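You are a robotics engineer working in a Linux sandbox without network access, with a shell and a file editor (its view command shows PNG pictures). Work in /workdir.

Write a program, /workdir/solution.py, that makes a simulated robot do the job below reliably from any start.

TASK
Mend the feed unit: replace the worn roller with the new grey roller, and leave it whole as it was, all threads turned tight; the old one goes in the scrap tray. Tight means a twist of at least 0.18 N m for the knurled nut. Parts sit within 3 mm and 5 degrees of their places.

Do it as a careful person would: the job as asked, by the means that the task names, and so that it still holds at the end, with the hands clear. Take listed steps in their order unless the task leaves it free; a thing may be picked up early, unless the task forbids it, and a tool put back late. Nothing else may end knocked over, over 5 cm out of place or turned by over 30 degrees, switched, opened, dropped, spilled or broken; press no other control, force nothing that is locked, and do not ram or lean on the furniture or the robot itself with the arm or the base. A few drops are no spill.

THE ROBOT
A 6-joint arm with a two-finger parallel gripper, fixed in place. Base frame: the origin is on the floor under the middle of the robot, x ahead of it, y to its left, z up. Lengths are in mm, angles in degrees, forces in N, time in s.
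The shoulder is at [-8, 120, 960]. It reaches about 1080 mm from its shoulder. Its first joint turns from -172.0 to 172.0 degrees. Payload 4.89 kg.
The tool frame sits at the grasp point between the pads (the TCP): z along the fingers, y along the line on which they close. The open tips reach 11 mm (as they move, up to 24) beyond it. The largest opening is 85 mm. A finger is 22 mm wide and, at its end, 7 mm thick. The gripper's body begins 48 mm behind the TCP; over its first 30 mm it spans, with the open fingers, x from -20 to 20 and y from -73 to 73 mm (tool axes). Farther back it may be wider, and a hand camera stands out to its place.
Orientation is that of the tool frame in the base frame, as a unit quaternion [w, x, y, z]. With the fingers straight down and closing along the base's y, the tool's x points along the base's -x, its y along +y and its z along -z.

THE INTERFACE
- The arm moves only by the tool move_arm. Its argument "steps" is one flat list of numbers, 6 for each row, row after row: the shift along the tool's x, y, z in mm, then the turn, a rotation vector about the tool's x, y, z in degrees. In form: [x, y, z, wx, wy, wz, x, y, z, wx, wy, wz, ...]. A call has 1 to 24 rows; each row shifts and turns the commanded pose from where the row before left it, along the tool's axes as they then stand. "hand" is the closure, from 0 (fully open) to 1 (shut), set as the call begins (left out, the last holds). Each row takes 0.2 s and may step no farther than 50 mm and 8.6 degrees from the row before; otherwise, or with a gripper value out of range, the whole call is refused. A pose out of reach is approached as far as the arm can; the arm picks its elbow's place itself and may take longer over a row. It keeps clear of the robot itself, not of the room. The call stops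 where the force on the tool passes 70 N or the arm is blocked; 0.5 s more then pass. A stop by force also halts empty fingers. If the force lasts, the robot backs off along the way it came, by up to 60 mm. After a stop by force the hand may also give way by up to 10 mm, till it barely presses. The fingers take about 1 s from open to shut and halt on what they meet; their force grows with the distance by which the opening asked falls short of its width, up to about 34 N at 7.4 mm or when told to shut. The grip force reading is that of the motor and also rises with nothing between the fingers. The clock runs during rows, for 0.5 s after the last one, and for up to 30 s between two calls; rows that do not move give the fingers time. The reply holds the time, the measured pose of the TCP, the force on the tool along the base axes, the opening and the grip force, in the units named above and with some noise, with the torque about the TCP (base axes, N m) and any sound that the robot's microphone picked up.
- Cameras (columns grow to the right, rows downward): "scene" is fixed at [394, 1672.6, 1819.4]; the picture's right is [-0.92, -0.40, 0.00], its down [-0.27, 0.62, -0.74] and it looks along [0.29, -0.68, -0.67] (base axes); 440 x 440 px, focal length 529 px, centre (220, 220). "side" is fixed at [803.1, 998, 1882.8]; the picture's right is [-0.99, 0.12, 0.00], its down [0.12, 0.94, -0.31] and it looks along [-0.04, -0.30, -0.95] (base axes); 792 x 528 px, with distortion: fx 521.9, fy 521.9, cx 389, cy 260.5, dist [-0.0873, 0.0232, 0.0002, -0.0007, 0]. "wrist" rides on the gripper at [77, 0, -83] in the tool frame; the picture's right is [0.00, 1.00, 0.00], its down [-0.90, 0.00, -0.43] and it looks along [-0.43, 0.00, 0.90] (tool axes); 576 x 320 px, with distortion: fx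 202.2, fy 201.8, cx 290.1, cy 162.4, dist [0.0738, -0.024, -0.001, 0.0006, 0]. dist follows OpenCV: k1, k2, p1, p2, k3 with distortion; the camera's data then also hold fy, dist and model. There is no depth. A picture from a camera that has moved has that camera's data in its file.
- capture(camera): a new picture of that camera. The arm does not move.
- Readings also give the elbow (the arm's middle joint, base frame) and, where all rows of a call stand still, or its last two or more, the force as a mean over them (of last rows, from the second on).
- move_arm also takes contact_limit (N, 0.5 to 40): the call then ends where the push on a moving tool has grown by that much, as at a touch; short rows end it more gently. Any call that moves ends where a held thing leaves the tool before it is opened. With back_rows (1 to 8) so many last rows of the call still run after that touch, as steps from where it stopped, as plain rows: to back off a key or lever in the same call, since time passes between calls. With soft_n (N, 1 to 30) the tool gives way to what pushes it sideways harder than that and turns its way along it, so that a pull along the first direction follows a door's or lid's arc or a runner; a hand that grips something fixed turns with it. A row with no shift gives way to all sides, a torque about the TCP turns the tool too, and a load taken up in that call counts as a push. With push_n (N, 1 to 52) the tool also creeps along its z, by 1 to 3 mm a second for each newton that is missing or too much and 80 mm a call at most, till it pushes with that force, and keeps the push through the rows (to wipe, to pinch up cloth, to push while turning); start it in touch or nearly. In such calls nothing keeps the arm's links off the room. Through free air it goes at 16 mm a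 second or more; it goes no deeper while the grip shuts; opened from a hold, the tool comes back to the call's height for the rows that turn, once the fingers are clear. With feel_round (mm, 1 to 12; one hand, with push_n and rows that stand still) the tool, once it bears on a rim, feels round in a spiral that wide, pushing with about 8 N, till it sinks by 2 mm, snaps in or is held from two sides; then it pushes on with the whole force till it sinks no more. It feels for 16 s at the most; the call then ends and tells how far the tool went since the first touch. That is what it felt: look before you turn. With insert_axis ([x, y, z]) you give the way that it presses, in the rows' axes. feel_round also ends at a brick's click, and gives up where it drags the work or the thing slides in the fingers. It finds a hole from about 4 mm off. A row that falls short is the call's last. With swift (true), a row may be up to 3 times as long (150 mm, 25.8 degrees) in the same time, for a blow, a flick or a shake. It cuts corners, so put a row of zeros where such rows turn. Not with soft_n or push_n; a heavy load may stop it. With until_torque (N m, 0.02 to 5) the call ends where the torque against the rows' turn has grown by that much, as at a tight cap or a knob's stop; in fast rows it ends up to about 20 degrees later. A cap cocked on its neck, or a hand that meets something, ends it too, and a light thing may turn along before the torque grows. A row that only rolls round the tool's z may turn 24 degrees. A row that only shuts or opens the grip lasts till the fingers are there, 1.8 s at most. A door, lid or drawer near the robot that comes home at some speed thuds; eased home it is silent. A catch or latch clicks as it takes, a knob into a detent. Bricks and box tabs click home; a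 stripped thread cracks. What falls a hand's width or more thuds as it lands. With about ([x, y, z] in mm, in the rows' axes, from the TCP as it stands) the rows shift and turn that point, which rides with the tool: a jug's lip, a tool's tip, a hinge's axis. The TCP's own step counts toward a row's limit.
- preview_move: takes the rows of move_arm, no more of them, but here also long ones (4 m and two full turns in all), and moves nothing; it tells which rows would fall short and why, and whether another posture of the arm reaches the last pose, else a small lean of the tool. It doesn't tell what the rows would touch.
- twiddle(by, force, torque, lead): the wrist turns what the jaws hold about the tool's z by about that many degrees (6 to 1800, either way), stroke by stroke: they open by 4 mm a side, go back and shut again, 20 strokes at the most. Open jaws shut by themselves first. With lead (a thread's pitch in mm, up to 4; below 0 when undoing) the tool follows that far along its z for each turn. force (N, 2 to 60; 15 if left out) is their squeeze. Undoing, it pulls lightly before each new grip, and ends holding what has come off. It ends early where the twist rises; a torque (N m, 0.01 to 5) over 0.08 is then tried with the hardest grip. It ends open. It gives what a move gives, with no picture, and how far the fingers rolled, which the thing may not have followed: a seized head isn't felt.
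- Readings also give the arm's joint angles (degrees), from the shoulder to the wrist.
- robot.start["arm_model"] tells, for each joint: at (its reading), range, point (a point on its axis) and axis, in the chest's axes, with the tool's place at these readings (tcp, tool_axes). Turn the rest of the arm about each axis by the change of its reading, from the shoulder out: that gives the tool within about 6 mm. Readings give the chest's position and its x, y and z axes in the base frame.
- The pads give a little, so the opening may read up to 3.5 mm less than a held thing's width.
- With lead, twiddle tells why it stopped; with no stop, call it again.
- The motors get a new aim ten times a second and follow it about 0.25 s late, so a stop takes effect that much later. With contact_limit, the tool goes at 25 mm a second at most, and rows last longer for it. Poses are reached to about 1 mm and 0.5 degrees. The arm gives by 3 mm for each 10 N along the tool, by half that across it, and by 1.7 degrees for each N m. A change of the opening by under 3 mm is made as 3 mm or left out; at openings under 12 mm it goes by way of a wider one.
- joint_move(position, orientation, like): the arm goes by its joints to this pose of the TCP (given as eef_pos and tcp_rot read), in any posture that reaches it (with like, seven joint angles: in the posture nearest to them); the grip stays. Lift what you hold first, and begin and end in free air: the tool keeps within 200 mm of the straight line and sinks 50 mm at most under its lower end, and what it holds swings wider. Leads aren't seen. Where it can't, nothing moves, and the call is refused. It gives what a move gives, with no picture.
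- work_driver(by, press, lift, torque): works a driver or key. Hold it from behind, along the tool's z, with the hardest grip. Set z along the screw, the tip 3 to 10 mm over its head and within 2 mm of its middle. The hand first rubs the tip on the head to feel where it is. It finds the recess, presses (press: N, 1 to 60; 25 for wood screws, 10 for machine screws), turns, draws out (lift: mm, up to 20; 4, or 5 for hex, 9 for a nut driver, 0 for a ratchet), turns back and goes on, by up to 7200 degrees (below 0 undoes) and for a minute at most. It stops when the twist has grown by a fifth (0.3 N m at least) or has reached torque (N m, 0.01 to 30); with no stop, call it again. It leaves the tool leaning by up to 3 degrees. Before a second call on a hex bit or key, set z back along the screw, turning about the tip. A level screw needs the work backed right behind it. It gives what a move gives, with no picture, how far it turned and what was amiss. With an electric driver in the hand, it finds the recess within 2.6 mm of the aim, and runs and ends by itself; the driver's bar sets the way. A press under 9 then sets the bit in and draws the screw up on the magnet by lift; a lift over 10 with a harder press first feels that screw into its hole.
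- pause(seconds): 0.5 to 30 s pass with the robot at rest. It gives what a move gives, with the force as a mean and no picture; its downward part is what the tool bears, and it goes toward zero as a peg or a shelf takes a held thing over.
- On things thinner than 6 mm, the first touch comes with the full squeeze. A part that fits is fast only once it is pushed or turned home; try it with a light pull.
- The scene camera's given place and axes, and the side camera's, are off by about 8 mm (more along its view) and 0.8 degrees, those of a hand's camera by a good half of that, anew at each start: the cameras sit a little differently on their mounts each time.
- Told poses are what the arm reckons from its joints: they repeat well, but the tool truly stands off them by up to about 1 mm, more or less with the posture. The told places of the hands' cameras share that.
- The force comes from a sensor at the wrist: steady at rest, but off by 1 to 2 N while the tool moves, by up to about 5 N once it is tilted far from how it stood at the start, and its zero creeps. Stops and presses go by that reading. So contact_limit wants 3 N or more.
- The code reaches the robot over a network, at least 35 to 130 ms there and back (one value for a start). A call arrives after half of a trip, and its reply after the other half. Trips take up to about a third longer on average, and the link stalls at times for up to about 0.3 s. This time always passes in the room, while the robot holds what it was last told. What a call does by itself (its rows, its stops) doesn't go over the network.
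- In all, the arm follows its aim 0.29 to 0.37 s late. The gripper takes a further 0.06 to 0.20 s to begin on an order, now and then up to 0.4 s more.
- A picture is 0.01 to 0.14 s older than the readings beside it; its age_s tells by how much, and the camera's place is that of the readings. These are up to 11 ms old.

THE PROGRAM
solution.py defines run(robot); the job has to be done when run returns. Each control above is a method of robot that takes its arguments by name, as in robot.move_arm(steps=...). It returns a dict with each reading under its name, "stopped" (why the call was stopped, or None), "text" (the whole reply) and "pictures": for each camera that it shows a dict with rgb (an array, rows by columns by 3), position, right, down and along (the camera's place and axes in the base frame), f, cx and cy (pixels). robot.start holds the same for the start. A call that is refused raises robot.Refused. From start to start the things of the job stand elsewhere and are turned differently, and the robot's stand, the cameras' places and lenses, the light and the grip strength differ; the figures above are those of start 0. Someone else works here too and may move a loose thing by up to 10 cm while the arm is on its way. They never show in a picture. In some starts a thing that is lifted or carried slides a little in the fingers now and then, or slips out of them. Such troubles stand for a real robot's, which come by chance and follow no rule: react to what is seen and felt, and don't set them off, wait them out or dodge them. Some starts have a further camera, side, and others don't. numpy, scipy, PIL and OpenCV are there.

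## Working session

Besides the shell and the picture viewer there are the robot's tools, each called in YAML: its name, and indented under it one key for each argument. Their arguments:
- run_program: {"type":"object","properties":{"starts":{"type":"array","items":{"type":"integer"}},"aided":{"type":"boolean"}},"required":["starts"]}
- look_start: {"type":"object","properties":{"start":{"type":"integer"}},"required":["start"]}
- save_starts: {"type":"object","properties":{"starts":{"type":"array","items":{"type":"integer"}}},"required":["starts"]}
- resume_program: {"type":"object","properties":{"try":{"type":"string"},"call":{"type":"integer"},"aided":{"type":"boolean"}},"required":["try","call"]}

Start 0 reads:
time: 0.0
eef_pos: [484.4, 393.5, 1061.3]
tcp_rot: [0.0, 0.0, 1.0, 0.0]
force: [0.0, 0.0, 0.0]
moment: [0.0, 0.0, 0.0]
opening: 85.1
grip_force: 0.0
joint angles: [29.5, 10.6, 0.0, 90.4, 101.0, 90.0, 29.4]
elbow: [124.9, 45.0, 1378.0]
chest position: [-0.2, 0.0, 960.0]
chest axes: [[1.0, 0.0, 0.0], [0.0, 1.0, 0.0], [0.0, 0.0, 1.0]]
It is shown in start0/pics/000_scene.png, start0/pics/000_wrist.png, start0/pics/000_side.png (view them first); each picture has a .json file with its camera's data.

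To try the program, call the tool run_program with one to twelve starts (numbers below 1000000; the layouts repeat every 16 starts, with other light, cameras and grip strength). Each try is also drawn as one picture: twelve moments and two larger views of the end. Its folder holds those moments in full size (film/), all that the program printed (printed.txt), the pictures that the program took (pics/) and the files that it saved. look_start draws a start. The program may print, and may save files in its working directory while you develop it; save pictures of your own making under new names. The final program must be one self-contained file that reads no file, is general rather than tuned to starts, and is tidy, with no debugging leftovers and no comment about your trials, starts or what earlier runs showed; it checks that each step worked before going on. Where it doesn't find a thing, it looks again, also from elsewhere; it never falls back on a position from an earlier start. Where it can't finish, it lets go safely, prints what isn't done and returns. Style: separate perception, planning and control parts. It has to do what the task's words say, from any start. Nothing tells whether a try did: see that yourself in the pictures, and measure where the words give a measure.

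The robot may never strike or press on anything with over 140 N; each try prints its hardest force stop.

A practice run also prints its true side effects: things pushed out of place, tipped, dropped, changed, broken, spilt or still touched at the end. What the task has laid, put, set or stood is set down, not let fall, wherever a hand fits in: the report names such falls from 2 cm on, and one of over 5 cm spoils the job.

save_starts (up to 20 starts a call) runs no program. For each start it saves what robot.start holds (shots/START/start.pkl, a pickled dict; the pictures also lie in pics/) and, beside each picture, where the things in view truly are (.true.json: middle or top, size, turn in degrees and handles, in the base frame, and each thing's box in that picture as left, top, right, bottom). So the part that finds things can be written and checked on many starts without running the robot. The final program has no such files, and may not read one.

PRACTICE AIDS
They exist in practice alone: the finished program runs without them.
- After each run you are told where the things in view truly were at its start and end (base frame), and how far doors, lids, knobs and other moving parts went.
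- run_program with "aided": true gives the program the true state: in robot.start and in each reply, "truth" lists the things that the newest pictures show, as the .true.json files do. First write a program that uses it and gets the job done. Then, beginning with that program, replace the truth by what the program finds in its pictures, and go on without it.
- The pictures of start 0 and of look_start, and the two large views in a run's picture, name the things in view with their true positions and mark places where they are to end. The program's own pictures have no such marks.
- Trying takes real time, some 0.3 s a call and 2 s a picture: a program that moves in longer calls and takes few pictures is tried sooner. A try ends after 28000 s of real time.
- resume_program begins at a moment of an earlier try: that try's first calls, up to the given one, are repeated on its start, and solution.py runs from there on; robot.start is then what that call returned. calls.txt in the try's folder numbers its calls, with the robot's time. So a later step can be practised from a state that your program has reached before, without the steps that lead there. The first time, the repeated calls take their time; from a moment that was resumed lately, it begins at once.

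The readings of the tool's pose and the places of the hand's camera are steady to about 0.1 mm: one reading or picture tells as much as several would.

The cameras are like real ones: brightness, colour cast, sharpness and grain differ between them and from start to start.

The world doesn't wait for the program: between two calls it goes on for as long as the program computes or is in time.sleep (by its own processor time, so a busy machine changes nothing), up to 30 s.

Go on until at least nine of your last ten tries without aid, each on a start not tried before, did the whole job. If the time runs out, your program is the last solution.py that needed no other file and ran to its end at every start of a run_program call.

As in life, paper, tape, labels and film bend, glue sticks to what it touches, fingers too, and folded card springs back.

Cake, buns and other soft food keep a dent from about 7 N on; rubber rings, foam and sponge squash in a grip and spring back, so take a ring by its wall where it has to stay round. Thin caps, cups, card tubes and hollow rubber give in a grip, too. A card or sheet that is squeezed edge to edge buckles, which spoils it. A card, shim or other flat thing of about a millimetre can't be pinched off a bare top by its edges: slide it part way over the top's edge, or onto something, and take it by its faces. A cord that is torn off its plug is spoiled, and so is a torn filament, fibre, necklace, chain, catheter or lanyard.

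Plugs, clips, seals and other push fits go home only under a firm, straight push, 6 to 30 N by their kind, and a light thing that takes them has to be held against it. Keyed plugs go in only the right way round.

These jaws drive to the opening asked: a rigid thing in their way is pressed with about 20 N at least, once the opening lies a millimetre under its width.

```bash
cd /workdir; ls -laR . | head -50; cat start0/pics/*.json; nproc; free -g; python3 -V; pip list 2>/dev/null
```

```text
.:
total 16
drwxr-xr-x  4 agent agent 4096 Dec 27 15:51 .
drwxr-xr-x 22 root  root  4096 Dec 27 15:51 ..
drwxr-xr-x  2 agent agent 4096 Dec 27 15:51 pics
drwxr-xr-x  3 agent agent 4096 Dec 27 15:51 start0

./pics:
total 8
drwxr-xr-x 2 agent agent 4096 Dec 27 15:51 .
drwxr-xr-x 4 agent agent 4096 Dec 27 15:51 ..

./start0:
total 12
drwxr-xr-x 3 agent agent 4096 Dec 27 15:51 .
drwxr-xr-x 4 agent agent 4096 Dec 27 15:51 ..
drwxr-xr-x 2 agent agent 4096 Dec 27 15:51 pics

./start0/pics:
total 1164
drwxr-xr-x 2 agent agent   4096 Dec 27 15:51 .
drwxr-xr-x 3 agent agent   4096 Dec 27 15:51 ..
-rw-r--r-- 1 agent agent    198 Jan  1  1970 000_scene.json
-rw-r--r-- 1 agent agent 303598 Jan  1  1970 000_scene.png
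-rw-r--r-- 1 agent agent    274 Jan  1  1970 000_side.json
-rw-r--r-- 1 agent agent 581686 Jan  1  1970 000_side.png
-rw-r--r-- 1 agent agent    268 Jan  1  1970 000_wrist.json
-rw-r--r-- 1 agent agent 276083 Jan  1  1970 000_wrist.png
{"position": [394.0, 1672.6, 1819.4], "right": [-0.9181, -0.3964, 0.0], "down": [-0.2669, 0.6181, -0.7393], "along": [0.2931, -0.6788, -0.6733], "f": 528.8, "cx": 220.0, "cy": 220.0, "age_s": 0.029}{"position": [803.1, 998.0, 1882.8], "right": [-0.9924, 0.1229, 0.0], "down": [0.117, 0.9445, -0.3069], "along": [-0.0377, -0.3046, -0.9517], "f": 521.9, "cx": 389.0, "cy": 260.5, "fy": 521.9, "dist": [-0.0873, 0.0232, 0.0002, -0.0007, 0], "model": "radial", "age_s": 0.049}{"position": [406.3, 393.6, 1145.1], "right": [0.0002, 1.0, -0.0004], "down": [0.903, 0.0001, 0.4297], "along": [0.4297, -0.0004, -0.903], "f": 202.2, "cx": 290.1, "cy": 162.4, "fy": 201.8, "dist": [0.0738, -0.024, -0.001, 0.0006, 0], "model": "radial", "age_s": 0.05}2
               total        used        free      shared  buff/cache   available
Mem:               3           0           3           0           0           3
Swap:              0           0           0
Python 3.13.15
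```

View /workdir/start0/pics/000_scene.png

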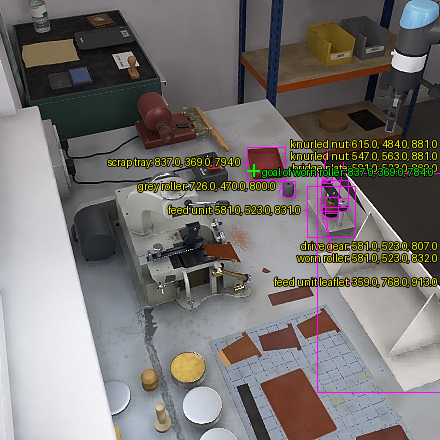

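View /workdir/start0/pics/000_wrist.png

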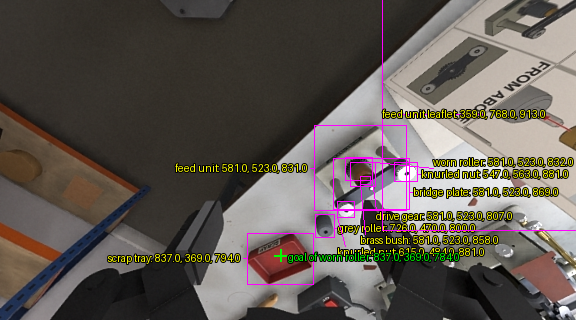

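View /workdir/start0/pics/000_side.png

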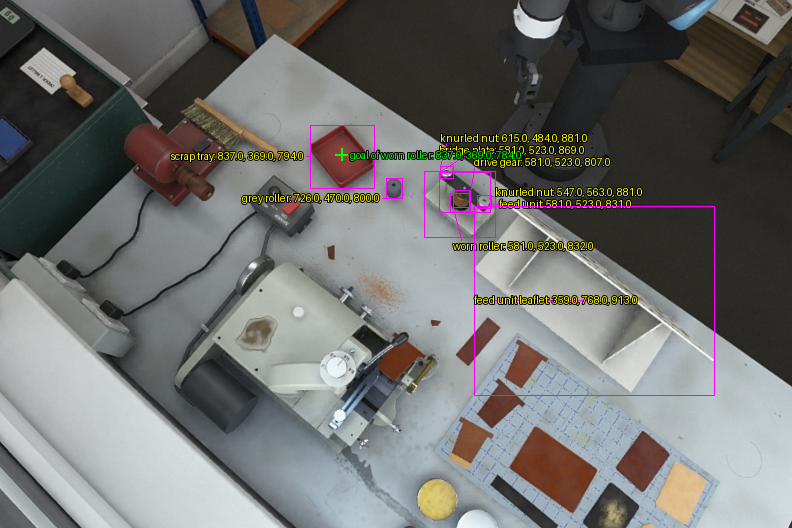

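save_starts:
  starts: [0,1,2,3,4,5,6,7,8,9,10,11,12,13,14,15]

```text
shots/0: start.pkl, pics/000_scene.true.json, pics/000_wrist.true.json, pics/000_side.true.json
shots/1: start.pkl, pics/000_scene.true.json, pics/000_wrist.true.json, pics/000_side.true.json
shots/2: start.pkl, pics/000_scene.true.json, pics/000_wrist.true.json, pics/000_side.true.json
shots/3: start.pkl, pics/000_scene.true.json, pics/000_wrist.true.json, pics/000_side.true.json
shots/4: start.pkl, pics/000_scene.true.json, pics/000_wrist.true.json, pics/000_side.true.json
shots/5: start.pkl, pics/000_scene.true.json, pics/000_wrist.true.json, pics/000_side.true.json
shots/6: start.pkl, pics/000_scene.true.json, pics/000_wrist.true.json, pics/000_side.true.json
shots/7: start.pkl, pics/000_scene.true.json, pics/000_wrist.true.json, pics/000_side.true.json
shots/8: start.pkl, pics/000_scene.true.json, pics/000_wrist.true.json, pics/000_side.true.json
shots/9: start.pkl, pics/000_scene.true.json, pics/000_wrist.true.json, pics/000_side.true.json
shots/10: start.pkl, pics/000_scene.true.json, pics/000_wrist.true.json, pics/000_side.true.json
shots/11: start.pkl, pics/000_scene.true.json, pics/000_wrist.true.json, pics/000_side.true.json
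shots/12: start.pkl, pics/000_scene.true.json, pics/000_wrist.true.json, pics/000_side.true.json
shots/13: start.pkl, pics/000_scene.true.json, pics/000_wrist.true.json, pics/000_side.true.json
shots/14: start.pkl, pics/000_scene.true.json, pics/000_wrist.true.json, pics/000_side.true.json
shots/15: start.pkl, pics/000_scene.true.json, pics/000_wrist.true.json, pics/000_side.true.json
```

```bash
cd /workdir; ls -R shots | head -40; cat shots/0/pics/*wrist*.true.json; python3 -c "
import pickle
d=pickle.load(open('shots/0/start.pkl','rb'))
for k,v in d.items():
    if k!='pictures': print(k,':',v)
for k,v in d['pictures'].items(): print(k,{a:(b if a!='rgb' else b.shape) for a,b in v.items()})
"; python3 -c "
import numpy, scipy, cv2, PIL; print(numpy.__version__, scipy.__version__, cv2.__version__, PIL.__version__)"; python3 -c "import matplotlib"; python3 -c "import torch"; which gcc
```

```text
shots:
0
1
10
11
12
13
14
15
2
3
4
5
6
7
8
9

shots/0:
pics
start.pkl

shots/0/pics:
000_scene.json
000_scene.png
000_scene.true.json
000_side.json
000_side.png
000_side.true.json
000_wrist.json
000_wrist.png
000_wrist.true.json

shots/1:
pics
start.pkl

shots/1/pics:
000_scene.json
000_scene.png
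{"time_s": 0.0, "things": [{"name": "feed unit", "centre": [581.0, 523.0, 831.0], "size": [144.0, 84.0, 102.0], "yaw": -49.0, "tilt": 0, "foot_top_z": [780.0, 882.0], "box": [314, 125, 406, 210]}, {"name": "drive gear", "centre": [581.0, 523.0, 807.0], "size": [45.0, 45.0, 10.0], "yaw": -49.0, "tilt": 0, "foot_top_z": [802.0, 812.0], "box": [345, 157, 372, 180]}, {"name": "grey roller", "centre": [726.0, 470.0, 800.0], "size": [36.0, 36.0, 40.0], "yaw": 150.0, "tilt": 0, "foot_top_z": [780.0, 820.0], "box": [315, 214, 334, 237]}, {"name": "brass bush", "centre": [581.0, 523.0, 858.0], "size": [22.0, 22.0, 12.0], "yaw": -49.0, "tilt": 0, "foot_top_z": [852.0, 864.0], "box": [360, 176, 370, 184]}, {"name": "bridge plate", "centre": [581.0, 523.0, 869.0], "size": [130.0, 24.0, 9.0], "yaw": -49.0, "tilt": 0, "foot_top_z": [865.0, 874.0], "box": [333, 158, 409, 209]}, {"name": "knurled nut", "centre": [547.0, 563.0, 881.0], "size": [26.0, 26.0, 14.0], "yaw": -49.0, "tilt": 0, "foot_top_z": [874.0, 888.0], "box": [394, 162, 417, 181]}, {"name": "knurled nut", "centre": [615.0, 484.0, 881.0], "size": [26.0, 26.0, 14.0], "yaw": -49.0, "tilt": 0, "foot_top_z": [874.0, 888.0], "box": [337, 201, 354, 217]}, {"name": "worn roller", "centre": [581.0, 523.0, 832.0], "size": [36.0, 36.0, 40.0], "yaw": -49.0, "tilt": 0, "foot_top_z": [812.0, 852.0], "box": [350, 162, 375, 186]}, {"name": "scrap", "top": [837.0, 369.0, 784.0], "size": [124.0, 94.0], "yaw": -60.0}, {"name": "feed unit leaflet", "centre": [359.0, 768.0, 913.0], "size": [420.0, 193.0, 265.0], "yaw": -47.0, "tilt": 0, "foot_top_z": [780.0, 1045.0], "box": [382, -2, 588, 230]}, {"name": "scrap tray", "centre": [837.0, 369.0, 794.0], "size": [130.0, 100.0, 28.0], "yaw": -60.0, "tilt": 0, "foot_top_z": [780.0, 808.0], "box": [247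, 233, 313, 284]}]}stopped : None
text : time: 0.0
eef_pos: [484.4, 393.5, 1061.3]
tcp_rot: [0.0, 0.0, 1.0, 0.0]
force: [0.0, 0.0, 0.0]
moment: [0.0, 0.0, 0.0]
opening: 85.1
grip_force: 0.0
joint angles: [29.5, 10.6, 0.0, 90.4, 101.0, 90.0, 29.4]
elbow: [124.9, 45.0, 1378.0]
chest position: [-0.2, 0.0, 960.0]
chest axes: [[1.0, 0.0, 0.0], [0.0, 1.0, 0.0], [0.0, 0.0, 1.0]]
time : 0.0
eef_pos : [484.4, 393.5, 1061.3]
tcp_rot : [0.0, 0.0, 1.0, 0.0]
force : [0.0, 0.0, 0.0]
moment : [0.0, 0.0, 0.0]
opening : 85.1
grip_force : 0.0
joint angles : [29.5, 10.6, 0.0, 90.4, 101.0, 90.0, 29.4]
elbow : [124.9, 45.0, 1378.0]
chest position : [-0.2, 0.0, 960.0]
chest axes : [[1.0, 0.0, 0.0], [0.0, 1.0, 0.0], [0.0, 0.0, 1.0]]
arm_model : {'at': [29.46, 10.6, 0.0, 90.38, 100.98, 90.01, 29.44], 'range': [[-170.0, 170.0], [-95.0, 112.0], [0.0, 0.0], [2.0, 164.0], [-66.0, 273.0], [-170.0, 170.0], [-175.0, 175.0]], 'point': [[60.0, 0.0, 0.0], [-7.9, 120.2, 0.0], [-7.9, 120.2, 0.0], [124.6, 44.5, 417.7], [459.7, 233.8, 343.1], [397.2, 344.4, 343.1], [484.3, 393.6, 243.1]], 'axis': [[0.0, 0.0, 1.0], [-0.4918, 0.8707, 0.0], [0.0, 0.0, 0.0], [-0.4918, 0.8707, 0.0], [0.4918, -0.8707, 0.0], [-0.8707, -0.4918, 0.0], [0.0001, -0.0002, -1.0]], 'slides': [False, False, False, False, False, False, False], 'tcp': [484.3, 393.5, 101.0], 'tool_axes': [[-1.0, -0.0003, -0.0001], [-0.0003, 1.0, -0.0002], [0.0001, -0.0002, -1.0]]}
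scene {'position': array([ 394. , 1672.6, 1819.4]), 'right': array([-0.9181, -0.3964,  0.    ]), 'down': array([-0.2669,  0.6181, -0.7393]), 'along': array([ 0.2931, -0.6788, -0.6733]), 'f': 528.8, 'cx': 220.0, 'cy': 220.0, 'age_s': 0.029, 'rgb': (440, 440, 3)}
wrist {'position': array([ 406.3,  393.6, 1145.1]), 'right': array([ 2.e-04,  1.e+00, -4.e-04]), 'down': array([9.030e-01, 1.000e-04, 4.297e-01]), 'along': array([ 4.297e-01, -4.000e-04, -9.030e-01]), 'f': 202.2, 'cx': 290.1, 'cy': 162.4, 'fy': 201.8, 'dist': array([ 0.0738, -0.024 , -0.001 ,  0.0006,  0.    ]), 'model': 'radial', 'age_s': 0.05, 'rgb': (320, 576, 3)}
side {'position': array([ 803.1,  998. , 1882.8]), 'right': array([-0.9924,  0.1229,  0.    ]), 'down': array([ 0.117 ,  0.9445, -0.3069]), 'along': array([-0.0377, -0.3046, -0.9517]), 'f': 521.9, 'cx': 389.0, 'cy': 260.5, 'fy': 521.9, 'dist': array([-0.0873,  0.0232,  0.0002, -0.0007,  0.    ]), 'model': 'radial', 'age_s': 0.049, 'rgb': (528, 792, 3)}
2.3.5 1.16.1 4.12.0 12.3.0Traceback (most recent call last):
  File "<string>", line 1, in <module>
    import matplotlib
ModuleNotFoundError: No module named 'matplotlib'
Traceback (most recent call last):
  File "<string>", line 1, in <module>
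    import torch
ModuleNotFoundError: No module named 'torch'
which: no gcc in (/usr/local/sbin:/usr/local/bin:/usr/sbin:/usr/bin:/sbin:/bin)
```

```bash
cd /workdir; mkdir -p dev; cat > dev/summ.py <<'E'
import pickle, json, glob, numpy as np
for s in range(16):
    d=pickle.load(open(f'shots/{s}/start.pkl','rb'))
    th={}
    for f in glob.glob(f'shots/{s}/pics/*.true.json'):
        for t in json.load(open(f))['things']:
            key=(t['name'],tuple(t.get('centre',t.get('top'))))
            th[key]=t
    print('==',s,d['eef_pos'],d['tcp_rot'],d['joint angles'],d['chest position'],list(d['pictures']))
    for k in sorted(th):
        t=th[k]; print('   ',k,t['size'],t['yaw'],t.get('tilt'),t.get('foot_top_z'))
E
python3 dev/summ.py
```

```text
== 0 [484.4, 393.5, 1061.3] [0.0, 0.0, 1.0, 0.0] [29.5, 10.6, 0.0, 90.4, 101.0, 90.0, 29.4] [-0.2, 0.0, 960.0] ['scene', 'wrist', 'side']
    ('brass bush', (581.0, 523.0, 858.0)) [22.0, 22.0, 12.0] -49.0 0 [852.0, 864.0]
    ('bridge plate', (581.0, 523.0, 869.0)) [130.0, 24.0, 9.0] -49.0 0 [865.0, 874.0]
    ('drive gear', (581.0, 523.0, 807.0)) [45.0, 45.0, 10.0] -49.0 0 [802.0, 812.0]
    ('feed unit', (581.0, 523.0, 831.0)) [144.0, 84.0, 102.0] -49.0 0 [780.0, 882.0]
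    ('feed unit leaflet', (359.0, 768.0, 913.0)) [420.0, 193.0, 265.0] -47.0 0 [780.0, 1045.0]
    ('grey roller', (726.0, 470.0, 800.0)) [36.0, 36.0, 40.0] 150.0 0 [780.0, 820.0]
    ('knurled nut', (547.0, 563.0, 881.0)) [26.0, 26.0, 14.0] -49.0 0 [874.0, 888.0]
    ('knurled nut', (615.0, 484.0, 881.0)) [26.0, 26.0, 14.0] -49.0 0 [874.0, 888.0]
    ('scrap', (837.0, 369.0, 784.0)) [124.0, 94.0] -60.0 None None
    ('scrap tray', (837.0, 369.0, 794.0)) [130.0, 100.0, 28.0] -60.0 0 [780.0, 808.0]
    ('worn roller', (581.0, 523.0, 832.0)) [36.0, 36.0, 40.0] -49.0 0 [812.0, 852.0]
== 1 [323.6, 412.3, 1079.2] [0.0, 0.0, 1.0, 0.0] [41.5, -2.2, 0.0, 101.5, 99.4, 90.0, 41.5] [-0.0, 0.2, 959.8] ['scene', 'wrist', 'side']
    ('bridge plate', (486.0, 500.0, 869.0)) [130.0, 24.0, 9.0] -12.0 0 [865.0, 874.0]
    ('drive gear', (486.0, 500.0, 807.0)) [45.0, 45.0, 10.0] -12.0 0 [802.0, 812.0]
    ('feed unit', (486.0, 500.0, 831.0)) [144.0, 84.0, 102.0] -12.0 0 [780.0, 882.0]
    ('grey roller', (606.0, 444.0, 800.0)) [36.0, 36.0, 40.0] 124.0 0 [780.0, 820.0]
    ('knurled nut', (435.0, 511.0, 881.0)) [26.0, 26.0, 14.0] -12.0 0 [874.0, 888.0]
    ('knurled nut', (537.0, 489.0, 881.0)) [26.0, 26.0, 14.0] -12.0 0 [874.0, 888.0]
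    ('scrap', (720.0, 290.0, 784.0)) [124.0, 94.0] -35.0 None None
    ('worn roller', (486.0, 500.0, 832.0)) [36.0, 36.0, 40.0] -12.0 0 [812.0, 852.0]
== 2 [552.0, 10.5, 1070.3] [0.0, 0.0, 1.0, 0.0] [-14.6, -1.6, 0.0, 102.2, 100.7, 90.0, -14.6] [-0.2, -0.1, 960.0] ['scene', 'wrist', 'side']
    ('brass bush', (606.0, 581.0, 858.0)) [22.0, 22.0, 12.0] -48.0 0 [852.0, 864.0]
    ('bridge plate', (606.0, 581.0, 869.0)) [130.0, 24.0, 9.0] -48.0 0 [865.0, 874.0]
    ('drive gear', (606.0, 581.0, 807.0)) [45.0, 45.0, 10.0] -48.0 0 [802.0, 812.0]
    ('feed unit', (606.0, 581.0, 831.0)) [144.0, 84.0, 102.0] -48.0 0 [780.0, 882.0]
    ('grey roller', (727.0, 600.0, 800.0)) [36.0, 36.0, 40.0] 108.0 0 [780.0, 820.0]
    ('knurled nut', (571.0, 619.0, 881.0)) [26.0, 26.0, 14.0] -48.0 0 [874.0, 888.0]
    ('knurled nut', (641.0, 542.0, 881.0)) [26.0, 26.0, 14.0] -48.0 0 [874.0, 888.0]
    ('scrap', (833.0, 364.0, 784.0)) [124.0, 94.0] -15.0 None None
    ('worn roller', (606.0, 581.0, 832.0)) [36.0, 36.0, 40.0] -48.0 0 [812.0, 852.0]
== 3 [391.4, 376.0, 1075.3] [0.001, 0.0, 1.0, 0.0] [33.1, -0.5, 0.0, 100.4, 100.0, 90.0, 33.1] [0.1, -0.1, 960.1] ['scene', 'wrist', 'side']
    ('brass bush', (573.0, 498.0, 858.0)) [22.0, 22.0, 12.0] -77.0 0 [852.0, 864.0]
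    ('bridge plate', (573.0, 498.0, 869.0)) [130.0, 24.0, 9.0] -77.0 0 [865.0, 874.0]
    ('drive gear', (573.0, 498.0, 807.0)) [45.0, 45.0, 10.0] -77.0 0 [802.0, 812.0]
    ('feed unit', (573.0, 498.0, 831.0)) [144.0, 84.0, 102.0] -77.0 0 [780.0, 882.0]
    ('feed unit leaflet', (256.0, 732.0, 913.0)) [420.0, 193.0, 265.0] -49.0 0 [780.0, 1045.0]
    ('grey roller', (686.0, 390.0, 800.0)) [36.0, 36.0, 40.0] 124.0 0 [780.0, 820.0]
    ('knurled nut', (562.0, 549.0, 881.0)) [26.0, 26.0, 14.0] -77.0 0 [874.0, 888.0]
    ('knurled nut', (585.0, 448.0, 881.0)) [26.0, 26.0, 14.0] -77.0 0 [874.0, 888.0]
    ('scrap', (742.0, 254.0, 784.0)) [124.0, 94.0] -81.0 None None
    ('worn roller', (573.0, 498.0, 832.0)) [36.0, 36.0, 40.0] -77.0 0 [812.0, 852.0]
== 4 [139.5, 543.1, 1151.0] [0.0, 0.0, 1.0, 0.0] [67.6, 5.4, 0.0, 83.1, 88.6, 90.0, 67.6] [0.0, -0.1, 960.0] ['scene', 'wrist', 'side']
    ('bridge plate', (593.0, 500.0, 869.0)) [130.0, 24.0, 9.0] -31.0 0 [865.0, 874.0]
    ('drive gear', (593.0, 500.0, 807.0)) [45.0, 45.0, 10.0] -31.0 0 [802.0, 812.0]
    ('feed unit', (593.0, 500.0, 831.0)) [144.0, 84.0, 102.0] -31.0 0 [780.0, 882.0]
    ('feed unit leaflet', (339.0, 680.0, 913.0)) [420.0, 193.0, 265.0] -46.0 0 [780.0, 1045.0]
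    ('grey roller', (656.0, 396.0, 800.0)) [36.0, 36.0, 40.0] 123.0 0 [780.0, 820.0]
    ('knurled nut', (548.0, 527.0, 881.0)) [26.0, 26.0, 14.0] -31.0 0 [874.0, 888.0]
    ('knurled nut', (637.0, 473.0, 881.0)) [26.0, 26.0, 14.0] -31.0 0 [874.0, 888.0]
    ('scrap', (775.0, 231.0, 784.0)) [124.0, 94.0] -26.0 None None
    ('worn roller', (593.0, 500.0, 832.0)) [36.0, 36.0, 40.0] -31.0 0 [812.0, 852.0]
== 5 [407.8, 387.9, 1120.3] [0.0, 0.0, 1.0, 0.0] [33.2, 1.7, 0.0, 91.6, 93.3, 90.0, 33.2] [0.1, -0.1, 960.0] ['scene', 'wrist', 'side']
    ('bridge plate', (633.0, 657.0, 869.0)) [130.0, 24.0, 9.0] 20.0 0 [865.0, 874.0]
    ('drive gear', (633.0, 657.0, 807.0)) [45.0, 45.0, 10.0] 20.0 0 [802.0, 812.0]
    ('feed unit', (633.0, 657.0, 831.0)) [144.0, 84.0, 102.0] 20.0 0 [780.0, 882.0]
    ('grey roller', (674.0, 548.0, 800.0)) [36.0, 36.0, 40.0] 126.0 0 [780.0, 820.0]
    ('knurled nut', (584.0, 639.0, 881.0)) [26.0, 26.0, 14.0] 20.0 0 [874.0, 888.0]
    ('knurled nut', (681.0, 675.0, 881.0)) [26.0, 26.0, 14.0] 20.0 0 [874.0, 888.0]
    ('scrap', (774.0, 342.0, 784.0)) [124.0, 94.0] -54.0 None None
    ('worn roller', (633.0, 657.0, 832.0)) [36.0, 36.0, 40.0] 20.0 0 [812.0, 852.0]
== 6 [116.9, 481.7, 1104.1] [0.001, -0.001, 1.0, -0.002] [67.3, -3.1, 0.0, 98.7, 95.4, 90.1, 67.2] [-0.1, -0.2, 960.0] ['scene', 'wrist', 'side']
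    ('brass bush', (640.0, 659.0, 858.0)) [22.0, 22.0, 12.0] -61.0 0 [852.0, 864.0]
    ('bridge plate', (640.0, 659.0, 869.0)) [130.0, 24.0, 9.0] -61.0 0 [865.0, 874.0]
    ('drive gear', (640.0, 659.0, 807.0)) [45.0, 45.0, 10.0] -61.0 0 [802.0, 812.0]
    ('feed unit', (640.0, 659.0, 831.0)) [144.0, 84.0, 102.0] -61.0 0 [780.0, 882.0]
    ('feed unit leaflet', (299.0, 766.0, 913.0)) [420.0, 193.0, 265.0] -51.0 0 [780.0, 1045.0]
    ('grey roller', (641.0, 479.0, 800.0)) [36.0, 36.0, 40.0] 127.0 0 [780.0, 820.0]
    ('knurled nut', (615.0, 705.0, 881.0)) [26.0, 26.0, 14.0] -61.0 0 [874.0, 888.0]
    ('knurled nut', (665.0, 613.0, 881.0)) [26.0, 26.0, 14.0] -61.0 0 [874.0, 888.0]
    ('scrap', (801.0, 312.0, 784.0)) [124.0, 94.0] -57.0 None None
    ('worn roller', (640.0, 659.0, 832.0)) [36.0, 36.0, 40.0] -61.0 0 [812.0, 852.0]
== 7 [318.6, -363.8, 1044.3] [0.0, 0.0, 1.0, -0.001] [-72.1, -7.4, 0.0, 111.5, 104.1, 90.0, -72.0] [0.1, 0.1, 960.0] ['scene', 'wrist', 'side']
    ('bridge plate', (838.0, -195.0, 869.0)) [130.0, 24.0, 9.0] -54.0 0 [865.0, 874.0]
    ('drive gear', (838.0, -195.0, 807.0)) [45.0, 45.0, 10.0] -54.0 0 [802.0, 812.0]
    ('feed unit', (838.0, -195.0, 831.0)) [144.0, 84.0, 102.0] -54.0 0 [780.0, 882.0]
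    ('grey roller', (698.0, -326.0, 800.0)) [36.0, 36.0, 40.0] 80.0 0 [780.0, 820.0]
    ('knurled nut', (807.0, -153.0, 881.0)) [26.0, 26.0, 14.0] -54.0 0 [874.0, 888.0]
    ('knurled nut', (868.0, -237.0, 881.0)) [26.0, 26.0, 14.0] -54.0 0 [874.0, 888.0]
    ('scrap', (668.0, -477.0, 784.0)) [124.0, 94.0] -72.0 None None
    ('scrap tray', (668.0, -477.0, 794.0)) [130.0, 100.0, 28.0] -72.0 0 [780.0, 808.0]
    ('worn roller', (838.0, -195.0, 832.0)) [36.0, 36.0, 40.0] -54.0 0 [812.0, 852.0]
== 8 [396.5, 417.6, 1063.0] [0.0, 0.0, 1.0, 0.0] [36.7, 4.8, 0.0, 96.8, 101.6, 90.0, 36.7] [-0.1, -0.2, 960.0] ['scene', 'wrist', 'side']
    ('bridge plate', (675.0, 608.0, 869.0)) [130.0, 24.0, 9.0] 31.0 0 [865.0, 874.0]
    ('drive gear', (675.0, 608.0, 807.0)) [45.0, 45.0, 10.0] 31.0 0 [802.0, 812.0]
    ('feed unit', (675.0, 608.0, 831.0)) [144.0, 84.0, 102.0] 31.0 0 [780.0, 882.0]
    ('feed unit leaflet', (347.0, 723.0, 913.0)) [420.0, 193.0, 265.0] -47.0 0 [780.0, 1045.0]
    ('grey roller', (722.0, 508.0, 800.0)) [36.0, 36.0, 40.0] 136.0 0 [780.0, 820.0]
    ('knurled nut', (631.0, 581.0, 881.0)) [26.0, 26.0, 14.0] 31.0 0 [874.0, 888.0]
    ('knurled nut', (720.0, 635.0, 881.0)) [26.0, 26.0, 14.0] 31.0 0 [874.0, 888.0]
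    ('scrap', (815.0, 303.0, 784.0)) [124.0, 94.0] -63.0 None None
    ('worn roller', (675.0, 608.0, 832.0)) [36.0, 36.0, 40.0] 31.0 0 [812.0, 852.0]
== 9 [532.2, 175.8, 1060.2] [0.0, 0.0, 1.0, 0.0] [5.0, 0.3, 0.0, 101.9, 102.2, 90.0, 5.0] [-0.1, 0.0, 959.9] ['scene', 'wrist', 'side']
    ('bridge plate', (702.0, 474.0, 869.0)) [130.0, 24.0, 9.0] -115.0 0 [865.0, 874.0]
    ('drive gear', (702.0, 474.0, 807.0)) [45.0, 45.0, 10.0] -115.0 0 [802.0, 812.0]
    ('feed unit', (702.0, 474.0, 831.0)) [144.0, 84.0, 102.0] -115.0 0 [780.0, 882.0]
    ('grey roller', (753.0, 381.0, 800.0)) [36.0, 36.0, 40.0] 131.0 0 [780.0, 820.0]
    ('knurled nut', (680.0, 427.0, 881.0)) [26.0, 26.0, 14.0] -115.0 0 [874.0, 888.0]
    ('knurled nut', (724.0, 521.0, 881.0)) [26.0, 26.0, 14.0] -115.0 0 [874.0, 888.0]
    ('scrap', (822.0, 244.0, 784.0)) [124.0, 94.0] -71.0 None None
    ('scrap tray', (822.0, 244.0, 794.0)) [130.0, 100.0, 28.0] -71.0 0 [780.0, 808.0]
    ('worn roller', (702.0, 474.0, 832.0)) [36.0, 36.0, 40.0] -115.0 0 [812.0, 852.0]
== 10 [227.6, 457.0, 1076.5] [0.0, 0.0, 1.0, 0.001] [53.9, -2.5, 0.0, 102.2, 99.7, 89.9, 53.9] [-0.0, 0.0, 960.2] ['scene', 'wrist', 'side']
    ('brass bush', (635.0, 582.0, 858.0)) [22.0, 22.0, 12.0] -26.0 0 [852.0, 864.0]
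    ('bridge plate', (635.0, 582.0, 869.0)) [130.0, 24.0, 9.0] -26.0 0 [865.0, 874.0]
    ('drive gear', (635.0, 582.0, 807.0)) [45.0, 45.0, 10.0] -26.0 0 [802.0, 812.0]
    ('feed unit', (635.0, 582.0, 831.0)) [144.0, 84.0, 102.0] -26.0 0 [780.0, 882.0]
    ('feed unit leaflet', (320.0, 793.0, 913.0)) [420.0, 193.0, 265.0] -44.0 0 [780.0, 1045.0]
    ('grey roller', (769.0, 475.0, 800.0)) [36.0, 36.0, 40.0] 119.0 0 [780.0, 820.0]
    ('knurled nut', (589.0, 605.0, 881.0)) [26.0, 26.0, 14.0] -26.0 0 [874.0, 888.0]
    ('knurled nut', (682.0, 559.0, 881.0)) [26.0, 26.0, 14.0] -26.0 0 [874.0, 888.0]
    ('scrap', (803.0, 333.0, 784.0)) [124.0, 94.0] -55.0 None None
    ('worn roller', (635.0, 582.0, 832.0)) [36.0, 36.0, 40.0] -26.0 0 [812.0, 852.0]
== 11 [617.3, -15.0, 1101.9] [0.0, 0.0, 1.0, 0.0] [-15.4, 6.9, 0.0, 88.6, 95.5, 90.0, -15.4] [0.0, -0.2, 959.8] ['scene', 'wrist', 'side']
    ('bridge plate', (678.0, 588.0, 869.0)) [130.0, 24.0, 9.0] -85.0 0 [865.0, 874.0]
    ('drive gear', (678.0, 588.0, 807.0)) [45.0, 45.0, 10.0] -85.0 0 [802.0, 812.0]
    ('feed unit', (678.0, 588.0, 831.0)) [144.0, 84.0, 102.0] -85.0 0 [780.0, 882.0]
    ('grey roller', (835.0, 507.0, 800.0)) [36.0, 36.0, 40.0] 161.0 0 [780.0, 820.0]
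    ('knurled nut', (674.0, 640.0, 881.0)) [26.0, 26.0, 14.0] -85.0 0 [874.0, 888.0]
    ('knurled nut', (682.0, 536.0, 881.0)) [26.0, 26.0, 14.0] -85.0 0 [874.0, 888.0]
    ('scrap', (873.0, 360.0, 784.0)) [124.0, 94.0] -36.0 None None
    ('worn roller', (678.0, 588.0, 832.0)) [36.0, 36.0, 40.0] -85.0 0 [812.0, 852.0]
== 12 [191.5, 498.7, 1058.9] [0.0, 0.0, 1.0, 0.0] [60.2, 2.0, 0.0, 100.3, 102.4, 90.0, 60.2] [-0.1, 0.0, 960.0] ['scene', 'wrist', 'side']
    ('brass bush', (616.0, 624.0, 858.0)) [22.0, 22.0, 12.0] -39.0 0 [852.0, 864.0]
    ('bridge plate', (616.0, 624.0, 869.0)) [130.0, 24.0, 9.0] -39.0 0 [865.0, 874.0]
    ('drive gear', (616.0, 624.0, 807.0)) [45.0, 45.0, 10.0] -39.0 0 [802.0, 812.0]
    ('feed unit', (616.0, 624.0, 831.0)) [144.0, 84.0, 102.0] -39.0 0 [780.0, 882.0]
    ('feed unit leaflet', (309.0, 827.0, 913.0)) [420.0, 193.0, 265.0] -40.0 0 [780.0, 1045.0]
    ('grey roller', (692.0, 497.0, 800.0)) [36.0, 36.0, 40.0] 138.0 0 [780.0, 820.0]
    ('knurled nut', (575.0, 657.0, 881.0)) [26.0, 26.0, 14.0] -39.0 0 [874.0, 888.0]
    ('knurled nut', (656.0, 592.0, 881.0)) [26.0, 26.0, 14.0] -39.0 0 [874.0, 888.0]
    ('scrap', (831.0, 320.0, 784.0)) [124.0, 94.0] -25.0 None None
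    ('worn roller', (616.0, 624.0, 832.0)) [36.0, 36.0, 40.0] -39.0 0 [812.0, 852.0]
== 13 [43.2, 434.0, 1131.2] [-0.001, 0.0, 1.0, -0.001] [74.2, -10.6, 0.0, 101.2, 90.5, 89.9, 74.2] [-0.1, 0.1, 959.9] ['scene', 'wrist', 'side']
    ('bridge plate', (633.0, 651.0, 869.0)) [130.0, 24.0, 9.0] -2.0 0 [865.0, 874.0]
    ('drive gear', (633.0, 651.0, 807.0)) [45.0, 45.0, 10.0] -2.0 0 [802.0, 812.0]
    ('feed unit', (633.0, 651.0, 831.0)) [144.0, 84.0, 102.0] -2.0 0 [780.0, 882.0]
    ('grey roller', (704.0, 507.0, 800.0)) [36.0, 36.0, 40.0] 158.0 0 [780.0, 820.0]
    ('knurled nut', (581.0, 653.0, 881.0)) [26.0, 26.0, 14.0] -2.0 0 [874.0, 888.0]
    ('knurled nut', (685.0, 649.0, 881.0)) [26.0, 26.0, 14.0] -2.0 0 [874.0, 888.0]
    ('scrap', (758.0, 357.0, 784.0)) [124.0, 94.0] -70.0 None None
    ('worn roller', (633.0, 651.0, 832.0)) [36.0, 36.0, 40.0] -2.0 0 [812.0, 852.0]
== 14 [328.8, 477.7, 1117.3] [0.0, 0.001, 1.0, 0.0] [46.5, 5.4, 0.0, 88.1, 93.5, 90.0, 46.6] [0.0, 0.0, 960.1] ['scene', 'wrist', 'side']
    ('brass bush', (648.0, 502.0, 858.0)) [22.0, 22.0, 12.0] -57.0 0 [852.0, 864.0]
    ('bridge plate', (648.0, 502.0, 869.0)) [130.0, 24.0, 9.0] -57.0 0 [865.0, 874.0]
    ('drive gear', (648.0, 502.0, 807.0)) [45.0, 45.0, 10.0] -57.0 0 [802.0, 812.0]
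    ('feed unit', (648.0, 502.0, 831.0)) [144.0, 84.0, 102.0] -57.0 0 [780.0, 882.0]
    ('grey roller', (737.0, 564.0, 800.0)) [36.0, 36.0, 40.0] 153.0 0 [780.0, 820.0]
    ('knurled nut', (619.0, 545.0, 881.0)) [26.0, 26.0, 14.0] -57.0 0 [874.0, 888.0]
    ('knurled nut', (676.0, 458.0, 881.0)) [26.0, 26.0, 14.0] -57.0 0 [874.0, 888.0]
    ('scrap', (810.0, 430.0, 784.0)) [124.0, 94.0] -39.0 None None
    ('worn roller', (648.0, 502.0, 832.0)) [36.0, 36.0, 40.0] -57.0 0 [812.0, 852.0]
== 15 [358.7, 316.8, 1071.7] [-0.001, 0.0, 1.0, -0.001] [28.8, -9.7, 0.0, 109.2, 99.4, 90.1, 28.8] [0.1, 0.0, 960.1] ['scene', 'wrist', 'side']
    ('bridge plate', (635.0, 507.0, 869.0)) [130.0, 24.0, 9.0] -63.0 0 [865.0, 874.0]
    ('drive gear', (635.0, 507.0, 807.0)) [45.0, 45.0, 10.0] -63.0 0 [802.0, 812.0]
    ('feed unit', (635.0, 507.0, 831.0)) [144.0, 84.0, 102.0] -63.0 0 [780.0, 882.0]
    ('grey roller', (725.0, 405.0, 800.0)) [36.0, 36.0, 40.0] 130.0 0 [780.0, 820.0]
    ('knurled nut', (611.0, 553.0, 881.0)) [26.0, 26.0, 14.0] -63.0 0 [874.0, 888.0]
    ('knurled nut', (659.0, 461.0, 881.0)) [26.0, 26.0, 14.0] -63.0 0 [874.0, 888.0]
    ('scrap', (772.0, 271.0, 784.0)) [124.0, 94.0] -58.0 None None
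    ('worn roller', (635.0, 507.0, 832.0)) [36.0, 36.0, 40.0] -63.0 0 [812.0, 852.0]
```

```bash
cd /workdir; cat > dev/mont.py <<'E'
import pickle, numpy as np
from PIL import Image
for cam in ['wrist','scene','side']:
    ims=[pickle.load(open(f'shots/{s}/start.pkl','rb'))['pictures'][cam]['rgb'] for s in range(16)]
    print(cam,[i.shape for i in ims])
    h=max(i.shape[0] for i in ims); w=max(i.shape[1] for i in ims)
    nc={'wrist':3,'scene':4,'side':2}[cam]
    per={'wrist':9,'scene':16,'side':4}[cam]
    for p in range(0,16,per):
        sub=ims[p:p+per]
        nr=(len(sub)+nc-1)//nc
        M=np.zeros((h*nr,w*nc,3),np.uint8)
        for k,i in enumerate(sub):
            M[(k//nc)*h:(k//nc)*h+i.shape[0],(k%nc)*w:(k%nc)*w+i.shape[1]]=i
        Image.fromarray(M).save(f'dev/m_{cam}_{p}.png')
E
python3 dev/mont.py
```

```text
wrist [(320, 576, 3), (320, 576, 3), (320, 576, 3), (320, 576, 3), (320, 576, 3), (320, 576, 3), (320, 576, 3), (320, 576, 3), (320, 576, 3), (320, 576, 3), (320, 576, 3), (320, 576, 3), (320, 576, 3), (320, 576, 3), (320, 576, 3), (320, 576, 3)]
scene [(440, 440, 3), (440, 440, 3), (440, 440, 3), (440, 440, 3), (440, 440, 3), (440, 440, 3), (440, 440, 3), (440, 440, 3), (440, 440, 3), (440, 440, 3), (440, 440, 3), (440, 440, 3), (440, 440, 3), (440, 440, 3), (440, 440, 3), (440, 440, 3)]
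side [(528, 792, 3), (528, 792, 3), (528, 792, 3), (528, 792, 3), (528, 792, 3), (528, 792, 3), (528, 792, 3), (528, 792, 3), (528, 792, 3), (528, 792, 3), (528, 792, 3), (528, 792, 3), (528, 792, 3), (528, 792, 3), (528, 792, 3), (528, 792, 3)]
```

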